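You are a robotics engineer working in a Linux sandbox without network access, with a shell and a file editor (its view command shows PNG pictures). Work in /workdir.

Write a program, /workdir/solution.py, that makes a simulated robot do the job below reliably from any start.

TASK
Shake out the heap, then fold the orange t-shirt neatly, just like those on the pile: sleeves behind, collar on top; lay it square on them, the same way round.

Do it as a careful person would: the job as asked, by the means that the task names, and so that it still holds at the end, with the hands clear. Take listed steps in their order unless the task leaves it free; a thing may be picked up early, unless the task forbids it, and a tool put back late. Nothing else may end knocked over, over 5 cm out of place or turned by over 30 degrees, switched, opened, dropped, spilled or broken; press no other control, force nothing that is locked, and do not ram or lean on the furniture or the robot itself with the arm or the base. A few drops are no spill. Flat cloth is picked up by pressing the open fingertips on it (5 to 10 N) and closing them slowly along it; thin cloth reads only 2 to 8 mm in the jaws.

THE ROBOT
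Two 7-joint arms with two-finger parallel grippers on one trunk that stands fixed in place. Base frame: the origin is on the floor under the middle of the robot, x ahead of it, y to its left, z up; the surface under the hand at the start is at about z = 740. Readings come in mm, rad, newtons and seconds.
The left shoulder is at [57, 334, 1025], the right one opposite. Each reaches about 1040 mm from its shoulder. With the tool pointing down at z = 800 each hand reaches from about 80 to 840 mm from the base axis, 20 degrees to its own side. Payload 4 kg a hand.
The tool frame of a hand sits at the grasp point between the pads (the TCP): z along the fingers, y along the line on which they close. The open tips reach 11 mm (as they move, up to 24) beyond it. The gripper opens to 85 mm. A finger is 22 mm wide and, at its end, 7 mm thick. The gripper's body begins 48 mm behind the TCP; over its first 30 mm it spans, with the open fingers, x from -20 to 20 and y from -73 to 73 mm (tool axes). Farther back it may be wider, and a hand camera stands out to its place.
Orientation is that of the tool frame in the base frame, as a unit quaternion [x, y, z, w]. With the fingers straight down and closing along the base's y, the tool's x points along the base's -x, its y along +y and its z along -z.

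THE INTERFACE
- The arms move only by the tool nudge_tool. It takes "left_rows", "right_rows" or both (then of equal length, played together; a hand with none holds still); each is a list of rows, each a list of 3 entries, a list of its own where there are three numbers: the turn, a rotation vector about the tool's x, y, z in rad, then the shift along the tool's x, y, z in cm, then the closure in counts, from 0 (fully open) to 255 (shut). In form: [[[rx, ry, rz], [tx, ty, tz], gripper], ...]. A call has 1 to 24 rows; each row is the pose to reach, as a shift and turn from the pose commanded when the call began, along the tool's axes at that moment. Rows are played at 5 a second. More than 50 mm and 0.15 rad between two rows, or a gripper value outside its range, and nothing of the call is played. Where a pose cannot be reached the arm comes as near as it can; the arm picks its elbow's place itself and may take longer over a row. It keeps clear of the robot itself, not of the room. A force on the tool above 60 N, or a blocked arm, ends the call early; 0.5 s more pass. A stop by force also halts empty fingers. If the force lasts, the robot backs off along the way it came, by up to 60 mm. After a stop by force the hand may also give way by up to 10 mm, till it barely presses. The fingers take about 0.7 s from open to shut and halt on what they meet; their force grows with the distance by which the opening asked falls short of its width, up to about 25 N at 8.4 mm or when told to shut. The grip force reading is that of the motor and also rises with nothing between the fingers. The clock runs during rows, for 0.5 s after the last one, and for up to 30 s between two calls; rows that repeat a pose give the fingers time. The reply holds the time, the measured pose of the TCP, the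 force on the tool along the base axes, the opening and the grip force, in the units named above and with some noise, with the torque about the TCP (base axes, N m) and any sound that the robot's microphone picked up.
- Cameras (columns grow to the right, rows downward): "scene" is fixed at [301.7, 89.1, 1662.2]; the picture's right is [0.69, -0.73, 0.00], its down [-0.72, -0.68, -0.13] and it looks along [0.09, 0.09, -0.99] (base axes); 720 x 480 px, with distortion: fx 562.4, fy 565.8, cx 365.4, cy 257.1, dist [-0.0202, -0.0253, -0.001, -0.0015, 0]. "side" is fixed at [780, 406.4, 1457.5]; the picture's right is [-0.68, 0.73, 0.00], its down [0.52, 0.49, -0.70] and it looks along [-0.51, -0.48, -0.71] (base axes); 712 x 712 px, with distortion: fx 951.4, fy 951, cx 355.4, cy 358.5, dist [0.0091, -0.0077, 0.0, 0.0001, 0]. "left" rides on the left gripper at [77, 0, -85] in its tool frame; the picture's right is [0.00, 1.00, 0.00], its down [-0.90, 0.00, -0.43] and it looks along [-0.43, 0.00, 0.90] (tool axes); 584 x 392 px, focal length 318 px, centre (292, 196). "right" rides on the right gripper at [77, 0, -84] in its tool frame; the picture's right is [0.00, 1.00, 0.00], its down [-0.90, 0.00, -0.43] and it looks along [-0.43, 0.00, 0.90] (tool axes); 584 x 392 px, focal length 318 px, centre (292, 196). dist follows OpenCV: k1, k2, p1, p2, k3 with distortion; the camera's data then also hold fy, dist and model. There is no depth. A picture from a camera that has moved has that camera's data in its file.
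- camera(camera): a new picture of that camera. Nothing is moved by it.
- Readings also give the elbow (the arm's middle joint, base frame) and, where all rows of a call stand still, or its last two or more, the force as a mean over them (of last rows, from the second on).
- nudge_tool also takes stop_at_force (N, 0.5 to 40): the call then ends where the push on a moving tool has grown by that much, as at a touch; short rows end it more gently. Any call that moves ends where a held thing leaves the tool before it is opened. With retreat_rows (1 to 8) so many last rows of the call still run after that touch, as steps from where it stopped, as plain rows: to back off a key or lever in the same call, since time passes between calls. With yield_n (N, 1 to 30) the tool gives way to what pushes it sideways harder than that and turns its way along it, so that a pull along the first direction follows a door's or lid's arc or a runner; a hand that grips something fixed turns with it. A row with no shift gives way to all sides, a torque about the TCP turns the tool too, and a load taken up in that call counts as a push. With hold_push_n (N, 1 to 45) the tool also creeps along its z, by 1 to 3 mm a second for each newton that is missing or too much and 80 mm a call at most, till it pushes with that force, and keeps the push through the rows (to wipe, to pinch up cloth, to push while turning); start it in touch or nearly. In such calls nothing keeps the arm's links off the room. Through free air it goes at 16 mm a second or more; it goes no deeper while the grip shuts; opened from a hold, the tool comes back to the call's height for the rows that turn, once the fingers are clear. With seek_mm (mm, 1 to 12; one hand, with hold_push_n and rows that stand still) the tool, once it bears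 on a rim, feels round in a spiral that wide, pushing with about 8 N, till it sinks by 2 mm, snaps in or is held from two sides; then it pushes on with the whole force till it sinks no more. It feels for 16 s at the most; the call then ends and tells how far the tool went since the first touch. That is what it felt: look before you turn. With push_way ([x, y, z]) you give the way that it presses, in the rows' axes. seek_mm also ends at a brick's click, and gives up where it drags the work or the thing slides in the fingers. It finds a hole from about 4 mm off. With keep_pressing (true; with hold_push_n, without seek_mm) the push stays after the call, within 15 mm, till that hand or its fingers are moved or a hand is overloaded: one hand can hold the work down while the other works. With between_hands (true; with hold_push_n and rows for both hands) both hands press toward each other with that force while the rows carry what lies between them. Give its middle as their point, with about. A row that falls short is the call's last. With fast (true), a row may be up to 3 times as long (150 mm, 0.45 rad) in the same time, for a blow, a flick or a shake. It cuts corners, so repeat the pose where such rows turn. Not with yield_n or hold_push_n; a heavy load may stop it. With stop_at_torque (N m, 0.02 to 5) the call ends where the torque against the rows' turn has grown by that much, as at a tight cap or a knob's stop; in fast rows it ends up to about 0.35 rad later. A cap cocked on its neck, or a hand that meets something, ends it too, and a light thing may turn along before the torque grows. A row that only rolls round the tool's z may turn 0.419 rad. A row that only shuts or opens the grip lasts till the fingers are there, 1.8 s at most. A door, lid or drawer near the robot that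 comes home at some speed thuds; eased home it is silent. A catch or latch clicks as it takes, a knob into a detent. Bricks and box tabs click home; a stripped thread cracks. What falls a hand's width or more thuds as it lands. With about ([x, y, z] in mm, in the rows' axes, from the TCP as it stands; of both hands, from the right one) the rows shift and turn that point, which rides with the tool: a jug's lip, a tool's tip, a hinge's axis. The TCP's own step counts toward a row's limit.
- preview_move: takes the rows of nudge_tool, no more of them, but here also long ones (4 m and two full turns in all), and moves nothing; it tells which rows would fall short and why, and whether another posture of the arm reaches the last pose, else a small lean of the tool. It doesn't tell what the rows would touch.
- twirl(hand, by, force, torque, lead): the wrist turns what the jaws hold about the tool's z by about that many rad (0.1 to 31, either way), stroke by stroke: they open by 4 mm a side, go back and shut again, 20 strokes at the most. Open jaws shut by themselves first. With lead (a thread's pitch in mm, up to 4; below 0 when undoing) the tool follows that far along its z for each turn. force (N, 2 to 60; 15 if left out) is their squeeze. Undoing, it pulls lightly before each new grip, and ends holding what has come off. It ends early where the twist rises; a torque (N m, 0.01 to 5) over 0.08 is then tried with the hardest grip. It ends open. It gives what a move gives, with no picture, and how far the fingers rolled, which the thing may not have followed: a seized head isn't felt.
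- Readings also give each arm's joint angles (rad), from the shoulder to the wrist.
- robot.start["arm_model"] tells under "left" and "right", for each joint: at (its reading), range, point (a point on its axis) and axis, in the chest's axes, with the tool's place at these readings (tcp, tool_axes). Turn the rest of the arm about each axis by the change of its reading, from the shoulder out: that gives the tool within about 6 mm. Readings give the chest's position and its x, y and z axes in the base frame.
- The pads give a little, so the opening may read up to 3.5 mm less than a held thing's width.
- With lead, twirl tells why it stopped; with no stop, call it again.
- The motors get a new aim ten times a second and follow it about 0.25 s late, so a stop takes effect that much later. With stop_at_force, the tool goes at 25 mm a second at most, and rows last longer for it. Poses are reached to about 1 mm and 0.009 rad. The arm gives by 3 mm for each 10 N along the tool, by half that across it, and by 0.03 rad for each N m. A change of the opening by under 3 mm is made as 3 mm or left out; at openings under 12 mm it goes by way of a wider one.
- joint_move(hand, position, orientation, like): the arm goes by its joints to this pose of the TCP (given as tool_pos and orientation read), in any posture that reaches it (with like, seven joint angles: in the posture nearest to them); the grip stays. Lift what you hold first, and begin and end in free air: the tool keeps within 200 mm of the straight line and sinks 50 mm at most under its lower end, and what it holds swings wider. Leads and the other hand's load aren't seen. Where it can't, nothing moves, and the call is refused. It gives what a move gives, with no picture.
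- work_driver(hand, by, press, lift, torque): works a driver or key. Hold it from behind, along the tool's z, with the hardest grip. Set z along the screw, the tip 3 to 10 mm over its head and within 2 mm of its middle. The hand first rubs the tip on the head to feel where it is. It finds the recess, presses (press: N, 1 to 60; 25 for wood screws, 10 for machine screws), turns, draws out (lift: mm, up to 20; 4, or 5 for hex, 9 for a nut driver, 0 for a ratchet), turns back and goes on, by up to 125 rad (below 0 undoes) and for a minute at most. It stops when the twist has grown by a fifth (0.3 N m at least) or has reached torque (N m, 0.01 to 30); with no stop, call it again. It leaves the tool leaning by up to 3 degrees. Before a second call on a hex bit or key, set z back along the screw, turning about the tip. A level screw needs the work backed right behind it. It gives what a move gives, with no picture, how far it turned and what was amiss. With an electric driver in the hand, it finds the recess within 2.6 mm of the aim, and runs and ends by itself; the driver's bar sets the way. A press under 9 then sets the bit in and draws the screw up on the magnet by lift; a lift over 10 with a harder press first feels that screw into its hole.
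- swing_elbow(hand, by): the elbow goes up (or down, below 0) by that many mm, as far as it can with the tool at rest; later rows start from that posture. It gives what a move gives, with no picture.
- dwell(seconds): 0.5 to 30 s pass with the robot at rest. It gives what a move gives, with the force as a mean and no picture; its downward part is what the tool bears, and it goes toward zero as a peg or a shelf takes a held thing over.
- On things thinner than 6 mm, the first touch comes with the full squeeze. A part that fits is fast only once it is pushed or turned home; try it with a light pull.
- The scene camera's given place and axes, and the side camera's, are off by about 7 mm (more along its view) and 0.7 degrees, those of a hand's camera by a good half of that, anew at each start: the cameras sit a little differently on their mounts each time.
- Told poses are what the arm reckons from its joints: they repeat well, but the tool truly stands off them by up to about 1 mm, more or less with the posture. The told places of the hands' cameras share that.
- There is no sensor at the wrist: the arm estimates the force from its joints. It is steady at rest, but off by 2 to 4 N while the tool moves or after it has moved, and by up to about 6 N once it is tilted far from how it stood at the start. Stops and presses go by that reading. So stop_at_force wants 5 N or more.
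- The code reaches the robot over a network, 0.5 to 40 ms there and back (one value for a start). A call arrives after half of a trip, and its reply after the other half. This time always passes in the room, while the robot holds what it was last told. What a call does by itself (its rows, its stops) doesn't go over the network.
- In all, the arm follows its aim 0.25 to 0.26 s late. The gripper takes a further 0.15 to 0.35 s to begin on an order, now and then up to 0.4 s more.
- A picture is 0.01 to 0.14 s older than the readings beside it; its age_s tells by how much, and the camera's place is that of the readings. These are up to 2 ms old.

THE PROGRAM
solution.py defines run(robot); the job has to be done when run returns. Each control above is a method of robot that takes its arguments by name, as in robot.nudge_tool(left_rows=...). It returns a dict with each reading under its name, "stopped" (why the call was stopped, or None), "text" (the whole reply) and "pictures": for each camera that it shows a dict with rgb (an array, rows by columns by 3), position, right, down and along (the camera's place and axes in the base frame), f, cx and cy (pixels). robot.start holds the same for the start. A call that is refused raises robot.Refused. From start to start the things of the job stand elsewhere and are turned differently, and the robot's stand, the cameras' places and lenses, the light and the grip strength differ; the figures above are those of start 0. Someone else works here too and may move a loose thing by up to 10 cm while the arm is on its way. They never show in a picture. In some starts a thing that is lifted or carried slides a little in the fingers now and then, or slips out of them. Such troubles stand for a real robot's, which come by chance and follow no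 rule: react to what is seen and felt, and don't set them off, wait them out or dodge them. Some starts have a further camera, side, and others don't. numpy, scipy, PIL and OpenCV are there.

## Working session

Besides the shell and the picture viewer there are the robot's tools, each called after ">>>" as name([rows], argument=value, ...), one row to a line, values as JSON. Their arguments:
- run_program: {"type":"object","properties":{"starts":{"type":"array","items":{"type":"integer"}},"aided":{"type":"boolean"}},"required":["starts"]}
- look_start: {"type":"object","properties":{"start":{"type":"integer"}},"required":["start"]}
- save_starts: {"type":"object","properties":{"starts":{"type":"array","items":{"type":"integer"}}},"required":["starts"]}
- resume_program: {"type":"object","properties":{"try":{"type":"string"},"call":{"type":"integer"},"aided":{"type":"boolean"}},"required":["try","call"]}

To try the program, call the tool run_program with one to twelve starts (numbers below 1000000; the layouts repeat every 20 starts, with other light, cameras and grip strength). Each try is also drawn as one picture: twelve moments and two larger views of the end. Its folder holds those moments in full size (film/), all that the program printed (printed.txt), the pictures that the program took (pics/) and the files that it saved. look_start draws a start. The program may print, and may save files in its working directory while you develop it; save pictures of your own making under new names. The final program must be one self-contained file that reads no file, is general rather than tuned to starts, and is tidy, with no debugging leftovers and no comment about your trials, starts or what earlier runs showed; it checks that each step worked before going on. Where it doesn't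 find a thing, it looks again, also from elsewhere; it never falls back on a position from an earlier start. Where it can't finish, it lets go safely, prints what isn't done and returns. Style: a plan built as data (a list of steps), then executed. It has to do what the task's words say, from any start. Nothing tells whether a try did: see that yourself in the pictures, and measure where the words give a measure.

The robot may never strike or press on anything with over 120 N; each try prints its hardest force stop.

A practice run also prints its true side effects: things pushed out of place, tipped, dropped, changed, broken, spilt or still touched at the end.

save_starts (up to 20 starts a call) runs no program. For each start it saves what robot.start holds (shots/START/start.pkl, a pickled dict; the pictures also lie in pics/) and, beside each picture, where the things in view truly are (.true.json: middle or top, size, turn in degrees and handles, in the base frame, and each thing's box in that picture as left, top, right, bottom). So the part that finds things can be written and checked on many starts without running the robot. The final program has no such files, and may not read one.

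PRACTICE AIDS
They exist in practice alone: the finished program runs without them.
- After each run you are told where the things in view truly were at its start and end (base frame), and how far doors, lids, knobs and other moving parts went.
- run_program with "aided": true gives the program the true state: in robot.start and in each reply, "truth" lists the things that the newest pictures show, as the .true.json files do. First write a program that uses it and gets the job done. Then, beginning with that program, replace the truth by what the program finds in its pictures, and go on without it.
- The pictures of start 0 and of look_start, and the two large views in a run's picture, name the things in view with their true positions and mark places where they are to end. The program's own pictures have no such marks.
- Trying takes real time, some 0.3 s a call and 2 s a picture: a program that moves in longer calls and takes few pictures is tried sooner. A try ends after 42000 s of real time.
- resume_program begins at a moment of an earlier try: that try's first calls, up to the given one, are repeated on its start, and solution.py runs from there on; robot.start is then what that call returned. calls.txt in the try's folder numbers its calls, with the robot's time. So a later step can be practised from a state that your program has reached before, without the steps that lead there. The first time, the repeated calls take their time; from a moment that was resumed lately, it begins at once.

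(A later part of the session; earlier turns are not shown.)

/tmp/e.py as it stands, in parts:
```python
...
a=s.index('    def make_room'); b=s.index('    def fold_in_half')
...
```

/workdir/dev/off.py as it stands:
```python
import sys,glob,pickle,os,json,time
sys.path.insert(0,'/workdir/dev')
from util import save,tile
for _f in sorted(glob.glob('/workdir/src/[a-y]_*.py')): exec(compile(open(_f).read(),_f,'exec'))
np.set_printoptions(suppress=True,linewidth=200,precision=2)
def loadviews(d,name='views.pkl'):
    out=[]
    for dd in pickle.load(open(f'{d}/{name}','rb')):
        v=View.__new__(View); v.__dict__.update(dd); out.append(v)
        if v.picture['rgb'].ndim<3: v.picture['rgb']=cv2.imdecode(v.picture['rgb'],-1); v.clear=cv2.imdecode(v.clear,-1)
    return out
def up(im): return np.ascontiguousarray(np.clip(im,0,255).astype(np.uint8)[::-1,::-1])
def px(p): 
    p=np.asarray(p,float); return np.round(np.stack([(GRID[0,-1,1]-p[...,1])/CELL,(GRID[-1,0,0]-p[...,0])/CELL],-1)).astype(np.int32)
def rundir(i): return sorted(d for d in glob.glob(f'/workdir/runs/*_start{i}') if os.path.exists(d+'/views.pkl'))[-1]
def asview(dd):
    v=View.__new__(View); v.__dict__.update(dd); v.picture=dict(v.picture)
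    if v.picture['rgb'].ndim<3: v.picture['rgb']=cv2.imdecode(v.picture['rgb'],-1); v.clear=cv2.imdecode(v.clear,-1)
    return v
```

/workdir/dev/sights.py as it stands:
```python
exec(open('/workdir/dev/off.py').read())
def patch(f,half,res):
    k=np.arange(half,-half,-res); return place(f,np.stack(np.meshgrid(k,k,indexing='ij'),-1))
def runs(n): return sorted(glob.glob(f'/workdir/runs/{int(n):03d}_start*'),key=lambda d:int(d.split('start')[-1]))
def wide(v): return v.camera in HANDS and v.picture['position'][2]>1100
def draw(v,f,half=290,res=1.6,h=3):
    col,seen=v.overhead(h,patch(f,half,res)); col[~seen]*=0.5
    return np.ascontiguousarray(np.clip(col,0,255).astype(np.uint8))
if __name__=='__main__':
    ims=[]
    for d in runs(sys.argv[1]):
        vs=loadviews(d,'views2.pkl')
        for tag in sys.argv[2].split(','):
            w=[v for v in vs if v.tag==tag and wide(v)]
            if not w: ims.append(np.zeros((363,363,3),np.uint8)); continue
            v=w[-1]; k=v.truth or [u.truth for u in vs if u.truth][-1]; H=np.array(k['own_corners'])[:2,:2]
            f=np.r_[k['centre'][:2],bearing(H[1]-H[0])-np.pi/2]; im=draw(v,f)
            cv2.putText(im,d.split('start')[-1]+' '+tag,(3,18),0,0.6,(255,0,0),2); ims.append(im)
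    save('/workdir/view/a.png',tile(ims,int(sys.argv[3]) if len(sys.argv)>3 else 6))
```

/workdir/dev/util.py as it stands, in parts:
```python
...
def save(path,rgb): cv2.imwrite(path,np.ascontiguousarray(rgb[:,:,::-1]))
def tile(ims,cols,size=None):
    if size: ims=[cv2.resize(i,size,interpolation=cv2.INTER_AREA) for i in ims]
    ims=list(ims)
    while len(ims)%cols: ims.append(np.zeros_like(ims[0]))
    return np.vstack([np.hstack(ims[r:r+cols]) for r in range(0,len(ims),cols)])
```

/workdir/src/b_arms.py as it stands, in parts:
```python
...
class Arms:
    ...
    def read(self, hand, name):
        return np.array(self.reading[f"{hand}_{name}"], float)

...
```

>>> run_program(starts=[143], aided=true)

```text
start 143: the program ran to its end; ended at 109 s after 38 calls; force stops 0; side effects: none; picture: runs/053_start143/film.png
truly, at the start (base frame, mm): small orange t-shirt middle [605.0, 123.0, 772.0], its own corners (two of the hem, then the upper outer ends) [[677.0, 157.0, 741.0], [613.0, 122.0, 741.0], [522.0, 195.0, 741.0], [685.0, 73.0, 741.0]], the middle of its top edge [519.0, 112.0, 745.0], 20% lying open; squeezer cone middle [568.0, 357.0, 773.0], turned -91.0 degrees; folded teal t-shirt middle [549.0, -294.0, 783.0], turned -68.0 degrees; squeezer beaker middle [616.0, 460.0, 787.0], turned -91.0 degrees; folded blue t-shirt middle [557.0, -287.0, 762.0], turned -71.0 degrees; pip ring middle [655.0, 355.0, 759.0], turned -91.0 degrees; linen board middle [552.0, -288.0, 746.0], turned -70.0 degrees; squeezer board middle [674.0, 411.0, 746.0], turned -91.0 degrees; squeezer cover middle [758.0, 349.0, 785.0], turned -91.0 degrees; squeezer strainer middle [741.0, 462.0, 765.0], turned -91.0 degrees
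truly, at the end (base frame, mm): small orange t-shirt middle [605.0, 123.0, 772.0], its own corners (two of the hem, then the upper outer ends) [[677.0, 157.0, 741.0], [613.0, 122.0, 741.0], [522.0, 195.0, 741.0], [685.0, 73.0, 741.0]], the middle of its top edge [519.0, 112.0, 745.0], 20% lying open; squeezer cone middle [568.0, 357.0, 773.0], turned -91.0 degrees; pip ring middle [655.0, 355.0, 759.0], turned -91.0 degrees; squeezer board middle [674.0, 411.0, 746.0], turned -91.0 degrees; squeezer beaker middle [616.0, 460.0, 787.0], turned -91.0 degrees; folded blue t-shirt middle [557.0, -287.0, 762.0], turned -71.0 degrees; folded teal t-shirt middle [549.0, -294.0, 783.0], turned -68.0 degrees; linen board middle [552.0, -288.0, 746.0], turned -70.0 degrees
```

```bash
cd /workdir && d=$(ls -d runs/[0-9]* | tail -1); sed -n '/== shake_out/,$p' $d/log.txt | sed 's/  */ /g' | cut -c1-190; tail -12 $d/calls.txt | tr '\n' ';'; sed -n '/== stand_back/,$p' runs/050_start155/log.txt | grep -E "NOTE|cost|While" | tr '\n' ';' | cut -c1-900; python - <<'E'
exec(open('/workdir/dev/sights.py').read().split("if __name__")[0])
ims=[]
for s in (155,157):
    vs=pickle.load(open(f'/workdir/runs/050_start{s}/views2.pkl','rb')); i=[k for k,v in enumerate(vs) if v['tag']=='stand_back'][0]; row=[]
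    for v in vs[i:]:
        if v['look']=='see_shirt' and v['tag'] in('shake_out','spread'):
            v=asview(v); row.append(draw(v,np.array([520,-560,0.6]),340,2.3)[:295,:295])
    ims+=(row+[row[0]*0]*6)[:6]
save('/workdir/view/a.png',tile(ims,6))
E
```

```text
== shake_out
TRAVEL right [ 380. -430. 1080. 0.] from [ 1.22 -0.29 0.9 1.99 0.41 0.94 -0.42] want [ 0.78 -0.29 0.88 1.9 0.21 1.13 0.06]
 got [ 1.11 -0.5 0.96 1.92 0.47 1.23 -0.25] 65.0
TRAVEL left [ 503.4 161.6 1140.9 -0.4] from [-1.59 0.76 -2.18 1.88 0.79 1.48 -0.63] want [-0.83 0.25 -1.51 1.57 0.4 1.14 -0.35]
 got [-0.73 0.47 -1.67 1.54 0.71 1.27 -0.58] 67.3
cost 8.3 lift the shirt [374. 54. 0.]
JOB l [521. 194.] [-3.14 0. 0. 0.45] lean 0.00>0.04 r [692. 68.] [-1.31 0. 0. 0.45] lean 0.27>0.10
TRAVEL left [480.6 233.6 900. -0.6] from [-0.73 0.47 -1.67 1.54 0.71 1.27 -0.58] want [-0.35 0.55 -0.86 1.75 0.47 1.06 -0.04]
 got [-0.31 0.56 -0.81 1.73 0.46 1.06 -0.02] 91.4
TRAVEL right [692.3 28.2 902.6 1.2] from [ 1.11 -0.49 0.96 1.92 0.47 1.23 -0.25] want [ 0.28 1.01 -0.51 0.71 0.28 1.27 0.63]
 !move None {'right': 72} fast [ 3.06 -1.18 1.63 1.03 1.18 1.46 0.11]
 got [ 0.29 1.03 -0.5 0.69 0.27 1.27 0.63] 107.6
[162] approach t 108.6 l p[520 192 850] F[-1.5, -1.2, -0.6] w38.1 r p[693 68 854] F[-1.0, -0.6, -0.9] w38.4
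stop
26 67.3 s nudge_tool;27 67.4 s camera;28 89.3 s nudge_tool;29 91.4 s joint_move;30 96.9 s nudge_tool;31 99.3 s nudge_tool;32 102.0 s joint_move;33 106.4 s joint_move;34 107.6 s nudge_tool;35 108.6 s nudge_tool;36 108.6 s camera;37 108.8 s camera;NOTE [-37];NOTE [-25,1,-39,-8,-33,-13,-9];While about to see that it lies neat and square, and stand back: the shirt is too wide;NOTE hem 11.9;NOTE untangle;NOTE gather;cost 5.0 lift the shirt [ 374.   -694.      0.42];NOTE hem 7.4;NOTE untangle;cost 0.2 lift the shirt [ 747.18 -460.91    3.7 ];NOTE hem 7.2;NOTE untangle;NOTE gather;cost 3.6 lift the shirt [ 775.96 -515.04    3.56];NOTE hem 9.7;NOTE untangle;cost 2.0 lift the shirt [ 747.18 -460.91    3.7 ];NOTE hem 7.7;NOTE untangle;cost 2.6 lift the shirt [ 747.18 -460.91    3.7 ];NOTE hem 11.2;NOTE untangle;cost -3.8 lift the shirt [ 747.18 -460.91    3.7 ];While about to shake out the heap: the shirt did not come open;
```

```bash
cd /workdir && ls && wc -l src/*.py && cat dev/mk.sh
```

```text
dev
log.txt
pics
runs
shots
solution.py
src
src_027
src_030
src_032
src_034
src_044
src_045
start0
view
  142 src/a_geo.py
  123 src/b_arms.py
  186 src/c_see.py
  119 src/d_plan.py
  134 src/e_do.py
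  200 src/f_shape.py
  112 src/g_eyes.py
  217 src/h_tracks.py
  295 src/i_steps.py
   55 src/j_run.py
 1583 total
#!/bin/sh
cd /workdir; cat src/[a-y]_*.py dev/dbg.py dev/$1.py > solution.py; python -c "import ast;ast.parse(open('solution.py').read())"
```

View /workdir/view/a.png

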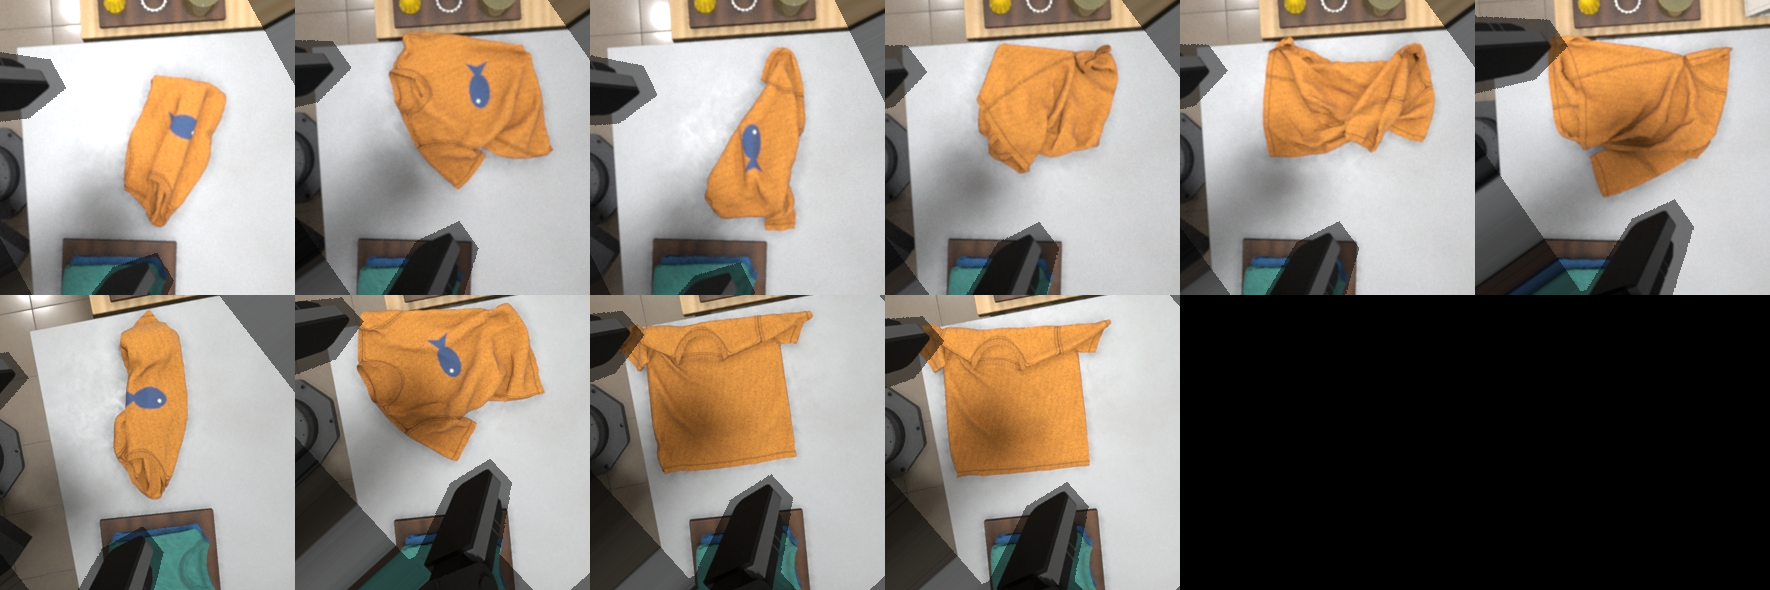

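```bash
cd /workdir && cat src/a_geo.py src/b_arms.py src/c_see.py
```

```text
import bisect
from collections import namedtuple
from contextlib import contextmanager, suppress

import cv2
import numpy as np
from scipy import ndimage
from scipy.optimize import least_squares
from scipy.spatial.transform import Rotation
from scipy.stats import theilslopes

# ---------------------------------------------------------------- geometry
# A hand's pose is [x, y, z, yaw, lean_x, lean_y, opening]: the place of the
# fingertips, the bearing of the camera's side and the lean of the fingers away
# from straight down. The jaws close across the yaw.

TABLE = 740.0
HANDS = ("left", "right")
SIDE = {"left": 1, "right": -1}
OTHER = {"left": "right", "right": "left"}
SHOULDER = {hand: np.array([60.0, 330.0 * SIDE[hand], 1025.0]) for hand in HANDS}
UPPER_ARM, FOREARM, WRIST = 420.8, 314.3, 309.4
JOINT_LIMITS = np.array([3.05, 2.2, 3.05, 2.53, 3.05, 2.04, 3.05])
OPEN = 85.0
ACROSS = np.pi / 2
UP = np.array([0.0, 0.0, 1.0])


def norm(v):
    return np.linalg.norm(v, axis=-1)


def unit(v):
    return v / np.maximum(norm(v), 1e-9)[..., None]


def heading(angle):
    return np.stack([np.cos(angle), np.sin(angle)], -1)


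def bearing(v):
    return np.arctan2(v[..., 1], v[..., 0])


def wrap(angle):
    return (angle + np.pi) % (2 * np.pi) - np.pi


def lattice(*axes):
    return np.stack(np.meshgrid(*axes), -1).reshape(-1, len(axes))


def place(frame, points):
    """Points given as (along, to the left of) a frame [x, y, angle], in base coordinates."""
    frame, points = np.asarray(frame, float), np.asarray(points, float)
    return (frame[..., :2] + points[..., :1] * heading(frame[..., 2])
            + points[..., 1:2] * heading(frame[..., 2] + np.pi / 2))


def local(frame, points):
    """The inverse of place."""
    return place([0, 0, -frame[2]], np.asarray(points, float)[..., :2] - frame[:2])


def facing_back(frame, along):
    """The frame that stands this far along another and points the other way."""
    return np.r_[place(frame, (along, 0)), frame[2] + np.pi]


def turn(axis, angle):
    """Rotation matrices about the y (1) or z (2) axis."""
    i, j = (axis + 1) % 3, (axis + 2) % 3
    matrix = np.zeros(np.shape(angle) + (3, 3))
    matrix[..., axis, axis] = 1
    matrix[..., i, i] = matrix[..., j, j] = np.cos(angle)
    matrix[..., j, i] = np.sin(angle)
    matrix[..., i, j] = -matrix[..., j, i]
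    return matrix


def tool_axes(pose):
    way = bearing(pose[..., 4:6])
    return (turn(2, way) @ turn(1, -norm(pose[..., 4:6])) @ turn(2, pose[..., 3] - way)) * [1, -1, -1]


def tip_length(opening):
    """How far the fingertips reach beyond the TCP."""
    return 24.3 - 57.15 * (1 - np.sqrt(1 - ((opening / 2 - 5) / 57.15) ** 2))


def tcp_of(pose):
    return pose[..., :3] - tool_axes(pose)[..., 2] * tip_length(pose[..., 6:7])


def posture(hand, pose, swivel):
    """Joint angles, elbow and spare reach at these poses, the elbow swung out by swivel."""
    axes, shoulder, side = tool_axes(pose), SHOULDER[hand], SIDE[hand]
    wrist = tcp_of(pose) - WRIST * axes[..., 2]
    span, line = norm(wrist - shoulder), unit(wrist - shoulder)
    above = unit(UP - line * line[..., 2:])
    swivel = np.asarray(swivel, float)[..., None]
    bend = above * np.cos(swivel) + side * np.cross(above, line) * np.sin(swivel)
    cosine = np.clip((UPPER_ARM**2 + span**2 - FOREARM**2) / (2 * UPPER_ARM * span), -1, 1)[..., None]
    upper = line * cosine + bend * np.sqrt(1 - cosine**2)
    elbow = shoulder + UPPER_ARM * upper
    angles, link = [], np.eye(3)
    for way in (upper, unit(wrist - elbow), axes[..., 2]):
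        way = np.einsum("...ji,...j->...i", link, way)
        angles += [bearing(way), np.arccos(np.clip(way[..., 2], -1, 1))]
        link = link @ turn(2, angles[-2]) @ turn(1, angles[-1])
    angles.append(bearing(np.einsum("...ji,...j->...i", link, -axes[..., 0])))
    joints = np.stack(angles, -1) * [-side, 1, side, 1, side, 1, side]
    backward = np.abs(joints[..., :1]) + np.abs(joints[..., 2:3]) > np.pi
    joints[..., :3] = np.where(backward, wrap(joints[..., :3] * [1, -1, 1] + [np.pi, 0, np.pi]), joints[..., :3])
    return joints, elbow, UPPER_ARM + FOREARM - span


def strain(joints, spare):
    """0 for an easy posture, 1 or more for one that is too near a limit."""
    room = (JOINT_LIMITS - np.abs(joints)).min(-1)
    return np.maximum(np.maximum((0.5 - room) / 0.35, (60 - spare) / 45), 0)


TOOL_BALLS = np.array([[0, 0, 5, 20], [0, 0, -30, 32], [0, 30, -65, 36], [0, -30, -65, 36],
                       [70, 0, -100, 36], [0, 0, -120, 48], [0, 0, -180, 50], [0, 0, -245, 50]], float)
BALL_RADII = np.r_[TOOL_BALLS[:, 3], np.full(9, 55.0), np.full(3, 62.0)]


def arm_balls(hand, tcp, axes, elbow):
    """The middles of the balls that enclose an arm, from the fingers to the foot."""
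    shoulder, wrist = SHOULDER[hand], tcp - WRIST * axes[..., 2]
    balls = [tcp + axes @ ball[:3] for ball in TOOL_BALLS]
    balls += [wrist + (elbow - wrist) * part for part in (0, 0.25, 0.5, 0.75)]
    balls += [elbow + (shoulder - elbow) * part for part in (0, 0.2, 0.4, 0.6, 0.8)]
    balls += [shoulder - UP * drop for drop in (0, 70, 140)]
    return np.stack(np.broadcast_arrays(*balls), -2)


def arm_gap(left, right):
    """The free distance between two arms' balls."""
    squares = (left**2).sum(-1)[..., None] + (right**2).sum(-1)[..., None, :] - 2 * left @ np.swapaxes(right, -1, -2)
    return (np.sqrt(np.maximum(squares, 0)) - BALL_RADII[:, None] - BALL_RADII).min((-1, -2))


# ------------------------------------------------------------------ motion

class Setback(Exception):
    """A step did not go as it should, and may be tried again."""


class Untidy(Setback):
    """The shirt does not lie as it should by now, and has to be laid flat again."""


def parked(hand):
    return np.array([380, 430 * SIDE[hand], 1080, 0, 0.3, 0, OPEN])


class Arms:
    """Moves the two hands and keeps their last readings."""

    def __init__(self, robot):
        self.robot, self.reading = robot, robot.start
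        self.opening = dict.fromkeys(HANDS, OPEN)

    def read(self, hand, name):
        return np.array(self.reading[f"{hand}_{name}"], float)

    def axes(self, hand):
        return Rotation.from_quat(self.read(hand, "orientation")).as_matrix()

    def balls(self, hand):
        return arm_balls(hand, self.read(hand, "tool_pos"), self.axes(hand), self.read(hand, "elbow"))

    def pose(self, hand, near_yaw=0.0):
        axes, opening = self.axes(hand), self.opening[hand]
        lean = unit(axes[:2, 2]) * np.arccos(np.clip(-axes[2, 2], -1, 1))
        upright = Rotation.from_rotvec([-lean[1], lean[0], 0]).apply(axes[:, 0])
        tip = self.read(hand, "tool_pos") + axes[:, 2] * tip_length(opening)
        return np.r_[tip, near_yaw + wrap(bearing(upright) - near_yaw), lean, opening]

    def rows(self, hand, poses):
        tcp, axes = self.read(hand, "tool_pos"), self.axes(hand)
        turns = Rotation.from_matrix(axes.T @ tool_axes(poses)).as_rotvec()
        shifts = (tcp_of(poses) - tcp) @ axes / 10
        closures = np.round(255 * (1 - poses[:, 6] / OPEN))
        return [[a.tolist(), b.tolist(), int(c)] for a, b, c in zip(turns, shifts, closures)]

    def move(self, paths, fast=False, **stops):
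        """Takes each hand through its poses, the hands in step. Tells why it stopped, if it did."""
        paths = {hand: np.atleast_2d(path) for hand, path in paths.items()}
        paths = {hand: np.vstack([self.pose(hand, path[0, 3]), path]) for hand, path in paths.items()}
        counts = 1
        for path in paths.values():
            steps = np.diff(path, axis=0)
            turning = np.hypot(np.abs(steps[:, 3]) + 0.3 * norm(steps[:, 4:6]), norm(steps[:, 4:6]))
            needed = np.maximum(norm(np.diff(tcp_of(path), axis=0)) / 44, turning / 0.13) / (3 if fast else 1)
            counts = np.maximum(counts, np.ceil(needed).astype(int))
        marks = np.concatenate([leg + np.arange(1, n + 1) / n for leg, n in enumerate(counts)])
        for first in range(0, len(marks), 24):
            poses = {hand: np.stack([np.interp(marks[first:first + 24], np.arange(len(path)), column)
                                     for column in path.T], -1) for hand, path in paths.items()}
            try:
                self.reading = self.robot.nudge_tool(
                    fast=fast, **stops, **{f"{hand}_rows": self.rows(hand, part) for hand, part in poses.items()})
            except self.robot.Refused as refusal:
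                return f"refused: {refusal}"
            self.opening.update({hand: part[-1, 6] for hand, part in poses.items()})
            if self.reading["stopped"]:
                return self.reading["stopped"]
            if any(self.miss(hand, part[-1]) > 90 for hand, part in poses.items()):
                return "a hand fell short"
        return None

    def miss(self, hand, pose):
        """How far a hand is from a pose, a turn of 0.01 rad counting as 1 mm."""
        off = Rotation.from_matrix(self.axes(hand).T @ tool_axes(pose)).magnitude()
        return norm(self.read(hand, "tool_pos") - tcp_of(pose)) + 100 * off

    def way_is_clear(self, hand, pose):
        """Whether the straight way to a pose keeps off the other arm."""
        poses = np.linspace(self.pose(hand, pose[3]), pose, 16)
        elbows = posture(hand, poses, 0.4)[1]
        elbows += np.linspace(self.read(hand, "elbow") - elbows[0], 0, len(poses))
        gaps = arm_gap(arm_balls(hand, tcp_of(poses), tool_axes(poses), elbows), self.balls(OTHER[hand]))
        return gaps.min() > min(gaps[0], gaps[-1], 30) - 8

    def go_straight(self, hand, pose, swivel):
        roll = posture(hand, pose, swivel)[0][6] - self.read(hand, "joint angles")[6]
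        if abs(roll) < 2.0 and self.way_is_clear(hand, pose):
            self.move({hand: [pose, pose]}, fast=True)

    def go_by_joints(self, hand, pose, swivel):
        with suppress(self.robot.Refused):
            self.reading = self.robot.joint_move(
                hand=hand, position=tcp_of(pose).tolist(), like=posture(hand, pose, swivel)[0].tolist(),
                orientation=Rotation.from_matrix(tool_axes(pose)).as_quat().tolist())

    def travel(self, hand, pose, swivel=0.4, slack=60):
        """Takes an empty hand through free air to a pose, if it can with its elbow within slack of its place."""
        joints, elbow, _ = posture(hand, pose, swivel)

        def usable():
            return self.miss(hand, pose) < 25 and np.abs(self.read(hand, "joint angles")[[0, 2]]).sum() < 3.8

        def there():
            return (usable() and self.miss(hand, pose) < 8 and norm(self.read(hand, "elbow") - elbow) < slack
                    and np.abs(self.read(hand, "joint angles") - joints).max() < slack / 40)

        for enough, go, goal in ((there, self.go_straight, pose), (there, self.go_by_joints, pose),
                                 (usable, self.go_straight, parked(hand)), (usable, self.go_by_joints, parked(hand)),
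                                 (usable, self.go_by_joints, pose), (usable, self.go_straight, pose)):
            if enough():
                break
            go(hand, goal, swivel)
        if self.miss(hand, pose) > 25:
            raise Setback(f"the {hand} arm found no way")
        if self.opening[hand] != pose[6]:
            self.move({hand: pose})

    def park(self, hand):
        """Takes a hand out of the way; the other one goes first if it bars the way there."""
        if not self.way_is_clear(hand, parked(hand)) and self.way_is_clear(OTHER[hand], parked(OTHER[hand])):
            self.travel(OTHER[hand], parked(OTHER[hand]), slack=400)
        self.travel(hand, parked(hand), slack=400)


# ------------------------------------------------------------------ seeing
# Pictures are redrawn from above on one grid that covers the robot's reach.

CELL = 2.0
GRID = np.stack(np.meshgrid(np.arange(-400, 1300, CELL), np.arange(-1400, 1400, CELL), indexing="ij"), -1)
CAMERA_ON_TOOL = np.array([77.0, 0.0, -85.0])
CAMERA_TILT = 0.445


def finger_boxes(opening):
    """The corners of boxes around the pads and knuckles, in tool axes."""
    half, tip = opening / 2, tip_length(opening)
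    return [np.array([[x, side * y, z] for x in xs for y in ys for z in zs])
            for side in (-1, 1)
            for xs, ys, zs in (((-13, 13), (half - 2, half + 12), (tip - 41, tip + 2)),
                               ((-20, 20), (half - 4, 76), (-60, tip - 39)))]


def project(picture, points):
    """The pixels at which a picture shows these points; far outside it for those it cannot show."""
    offset = points - picture["position"]
    depth = np.maximum(offset @ picture["along"], 1.0)
    x, y = offset @ picture["right"] / depth, offset @ picture["down"] / depth
    if "dist" in picture:
        k1, k2, p1, p2, k3 = picture["dist"]
        r2 = np.minimum(x * x + y * y, 1.2)
        gain = 1 + r2 * (k1 + r2 * (k2 + r2 * k3))
        x, y = (x * gain + 2 * p1 * x * y + p2 * (r2 + 2 * x * x),
                y * gain + 2 * p2 * x * y + p1 * (r2 + 2 * y * y))
    pixels = np.stack([picture["f"] * x + picture["cx"], picture.get("fy", picture["f"]) * y + picture["cy"]], -1)
    return np.clip(pixels, -9999, 9999)


def white_balanced(rgb, neutral):
    """A picture rid of its colour cast, told by its greys: the pixels tinted much like these neutral ones."""
    shade = np.log(cv2.blur(rgb, (5, 5)) + 8.0)
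    tints = shade - shade.mean(-1, keepdims=True)
    cast = np.median(tints[neutral], axis=0) if neutral.any() else np.zeros(3)
    tints = tints[rgb.max(-1) < 250][::7]
    for _ in range(4):
        cast = np.median(np.vstack([cast, tints[norm(tints - cast) < 0.09]]), axis=0)
    return np.minimum(rgb * np.exp(cast.max() - cast), 255).astype(np.uint8)


class View:
    """A picture in true colours, with the parts that the robot itself hides marked."""

    def __init__(self, picture, arms, camera):
        self.picture = {key: np.asarray(value) for key, value in picture.items()}
        self.clear = np.ones(self.picture["rgb"].shape[:2], np.uint8)
        for hand in HANDS:
            balls = list(zip(arms.balls(hand), BALL_RADII))
            if hand == camera:
                balls = balls[len(TOOL_BALLS) + 1:]
                for box in finger_boxes(arms.opening[hand]):
                    self.hide(arms.read(hand, "tool_pos") + box @ arms.axes(hand).T)
            else:
                balls.append((arms.read(hand, "tool_pos") - 15 * arms.axes(hand)[:, 2], 62))
            ring = heading(np.arange(12) * np.pi / 6) @ np.array([self.picture["right"], self.picture["down"]])
            for middle, radius in balls:
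                if (middle - self.picture["position"]) @ self.picture["along"] > radius:
                    self.hide(middle + ring * radius * 1.3)
        self.picture["rgb"] = white_balanced(self.picture["rgb"], self.clear == 0)

    def slips(self):
        """How what it shows on the table shifts as the camera shifts to its right and down."""
        axes, along = np.array([self.picture["right"], self.picture["down"]]), self.picture["along"]
        return (axes - axes[:, 2:] * along / along[2])[:, :2].T

    def correct(self, shift):
        self.picture["position"] = self.picture["position"] + shift @ np.array([self.picture["right"], self.picture["down"]])

    def hide(self, points):
        cv2.fillConvexPoly(self.clear, cv2.convexHull(project(self.picture, points).astype(np.int32)), 0)

    def overhead(self, height=3.0, points=GRID):
        """The colours of these points at a height over the table, and which of them are in view."""
        points = np.concatenate([points, np.full(points.shape[:-1] + (1,), TABLE + height)], -1)
        pixels = project(self.picture, points).astype(np.float32)
        colours = cv2.remap(self.picture["rgb"], pixels, None, cv2.INTER_LINEAR, borderMode=cv2.BORDER_REPLICATE)
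        seen = cv2.remap(self.clear, pixels, None, cv2.INTER_NEAREST) > 0
        return colours.astype(np.float32) + 2, seen


def is_orange(colours):
    red, green, blue = np.moveaxis(colours, -1, 0)
    palest = np.interp(red, (225, 255), (0.5, 0.62))
    return (blue < palest * red) & (green < 0.86 * red) & (green > 0.45 * red) & (green > 1.2 * blue) & (red > 30)


def is_blue(colours):
    red, green, blue = np.moveaxis(colours, -1, 0)
    return (blue > 1.3 * red) & (blue > 1.18 * green)


def is_teal(colours):
    red, green, blue = np.moveaxis(colours, -1, 0)
    return (red < 0.78 * green) & (blue < 1.15 * green) & (blue > 0.75 * green) & (green > 30)


def disc(radius):
    size = 2 * int(round(radius / CELL)) + 1
    return cv2.getStructuringElement(cv2.MORPH_ELLIPSE, (size, size))


def morph(mask, kind, radius):
    return cv2.morphologyEx(mask.astype(np.uint8), kind, disc(radius)) > 0


def largest(mask, least=0.0):
    """The largest connected part of a mask, its holes filled; None if it is under least mm²."""
    labels, count = ndimage.label(mask)
    sizes = np.bincount(labels.ravel(), minlength=2)[1:] * CELL**2
    return ndimage.binary_fill_holes(labels == 1 + sizes.argmax()) if count and sizes.max() >= least else None


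def convex(mask):
    filled = np.zeros(mask.shape, np.uint8)
    return cv2.fillConvexPoly(filled, cv2.convexHull(cv2.findNonZero(mask.astype(np.uint8))), 1) > 0


def eye_pose(hand, target, height, roll=0.0):
    """A pose from which the hand's camera looks down on a place, its own fingers out of the way."""
    offset = target - SHOULDER[hand][:2]
    way, out = bearing(offset), np.clip(norm(offset) - 0.15 * height, 400, 520 if roll else 620)
    lean = (CAMERA_TILT - 0.15) * heading(way + roll) + np.arctan2(norm(offset) - out, height) * heading(way)
    pose = np.r_[SHOULDER[hand][:2] + out * heading(way), TABLE + height, way + roll, lean, OPEN]
    pose[:3] += tool_axes(pose) @ (UP * tip_length(OPEN) - CAMERA_ON_TOOL)
    return pose


def sort_surfaces(colours, seen, known):
    """The bare table in a view (even, grey and joined to what is known of it), and how coloured and light all is."""
    shade = cv2.GaussianBlur(np.log(colours + 10), (0, 0), 1.0)
    even = seen & (np.hypot(*np.gradient(shade, CELL, axis=(0, 1))).max(-1) < 0.014)
    tint = shade - shade.mean(-1, keepdims=True)
    sample = tint[even & known & (colours.max(-1) < 250)]
    colouring = np.minimum(norm(tint), norm(tint - (np.median(sample, axis=0) if len(sample) else 0)))
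    labels, count = ndimage.label(morph(even & (colouring < 0.08), cv2.MORPH_OPEN, 10))
    shares = np.bincount(labels[known], minlength=count + 1)
    shares[0] = 0
    belongs = (shares >= max(shares.max(), 1)) | (shares > 0.6 * np.bincount(labels.ravel()))
    table = morph(morph(belongs[labels], cv2.MORPH_CLOSE, 10), cv2.MORPH_DILATE, 4)
    lightness = shade.mean(-1)
    return table, colouring, lightness - (np.median(lightness[table]) if table.any() else 0)


def clearance(mask):
    """For each cell, how far it lies inside the mask; below 0 outside it."""
    inside, outside = (cv2.distanceTransform(m.astype(np.uint8), cv2.DIST_L2, 5) for m in (mask, ~mask))
    return np.clip((inside - outside) * CELL, -500, 500)


def sample(field, points):
    index = np.round((points[..., :2] - GRID[0, 0]) / CELL).astype(int)
    return field[np.clip(index[..., 0], 0, field.shape[0] - 1), np.clip(index[..., 1], 0, field.shape[1] - 1)]


class Chart:
    """Where the table is free and where other things stand; the newest view of a thing counts."""

    def __init__(self):
        self.votes = np.zeros(GRID.shape[:2], int)
        self.coloured = np.zeros(GRID.shape[:2], bool)
        self.dark = np.zeros(GRID.shape[:2], bool)
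        self.to_things = self.to_edge = self.room = None

    def update(self, view, shirt):
        colours, seen = view.overhead(0.0)
        around = morph(shirt, cv2.MORPH_DILATE, 80)
        cloth = ndimage.binary_fill_holes(morph(is_orange(colours), cv2.MORPH_OPEN, 6))
        seen &= ~(morph(cloth | shirt, cv2.MORPH_DILATE, 16) & around)
        known = self.votes > 0 if self.votes.any() else around
        table, colouring, lightness = sort_surfaces(colours, seen, known)
        judged = morph(seen, cv2.MORPH_ERODE, 10)
        self.votes += judged * np.where(table, 1, -1)
        self.coloured = np.where(judged, ~table & (colouring > 0.16), self.coloured)
        self.dark = np.where(judged, ~table & (lightness < -0.55), self.dark)
        bare = largest(morph(self.votes > 0, cv2.MORPH_OPEN, 16))
        top = np.zeros_like(seen) if bare is None else convex(bare)
        things = morph(self.coloured | (self.dark & top), cv2.MORPH_OPEN, 8)
        self.to_things = clearance(~ndimage.binary_fill_holes(morph(things, cv2.MORPH_CLOSE, 40)))
        self.to_edge = clearance(top)
        self.room = np.minimum(self.to_edge, self.to_things)
```

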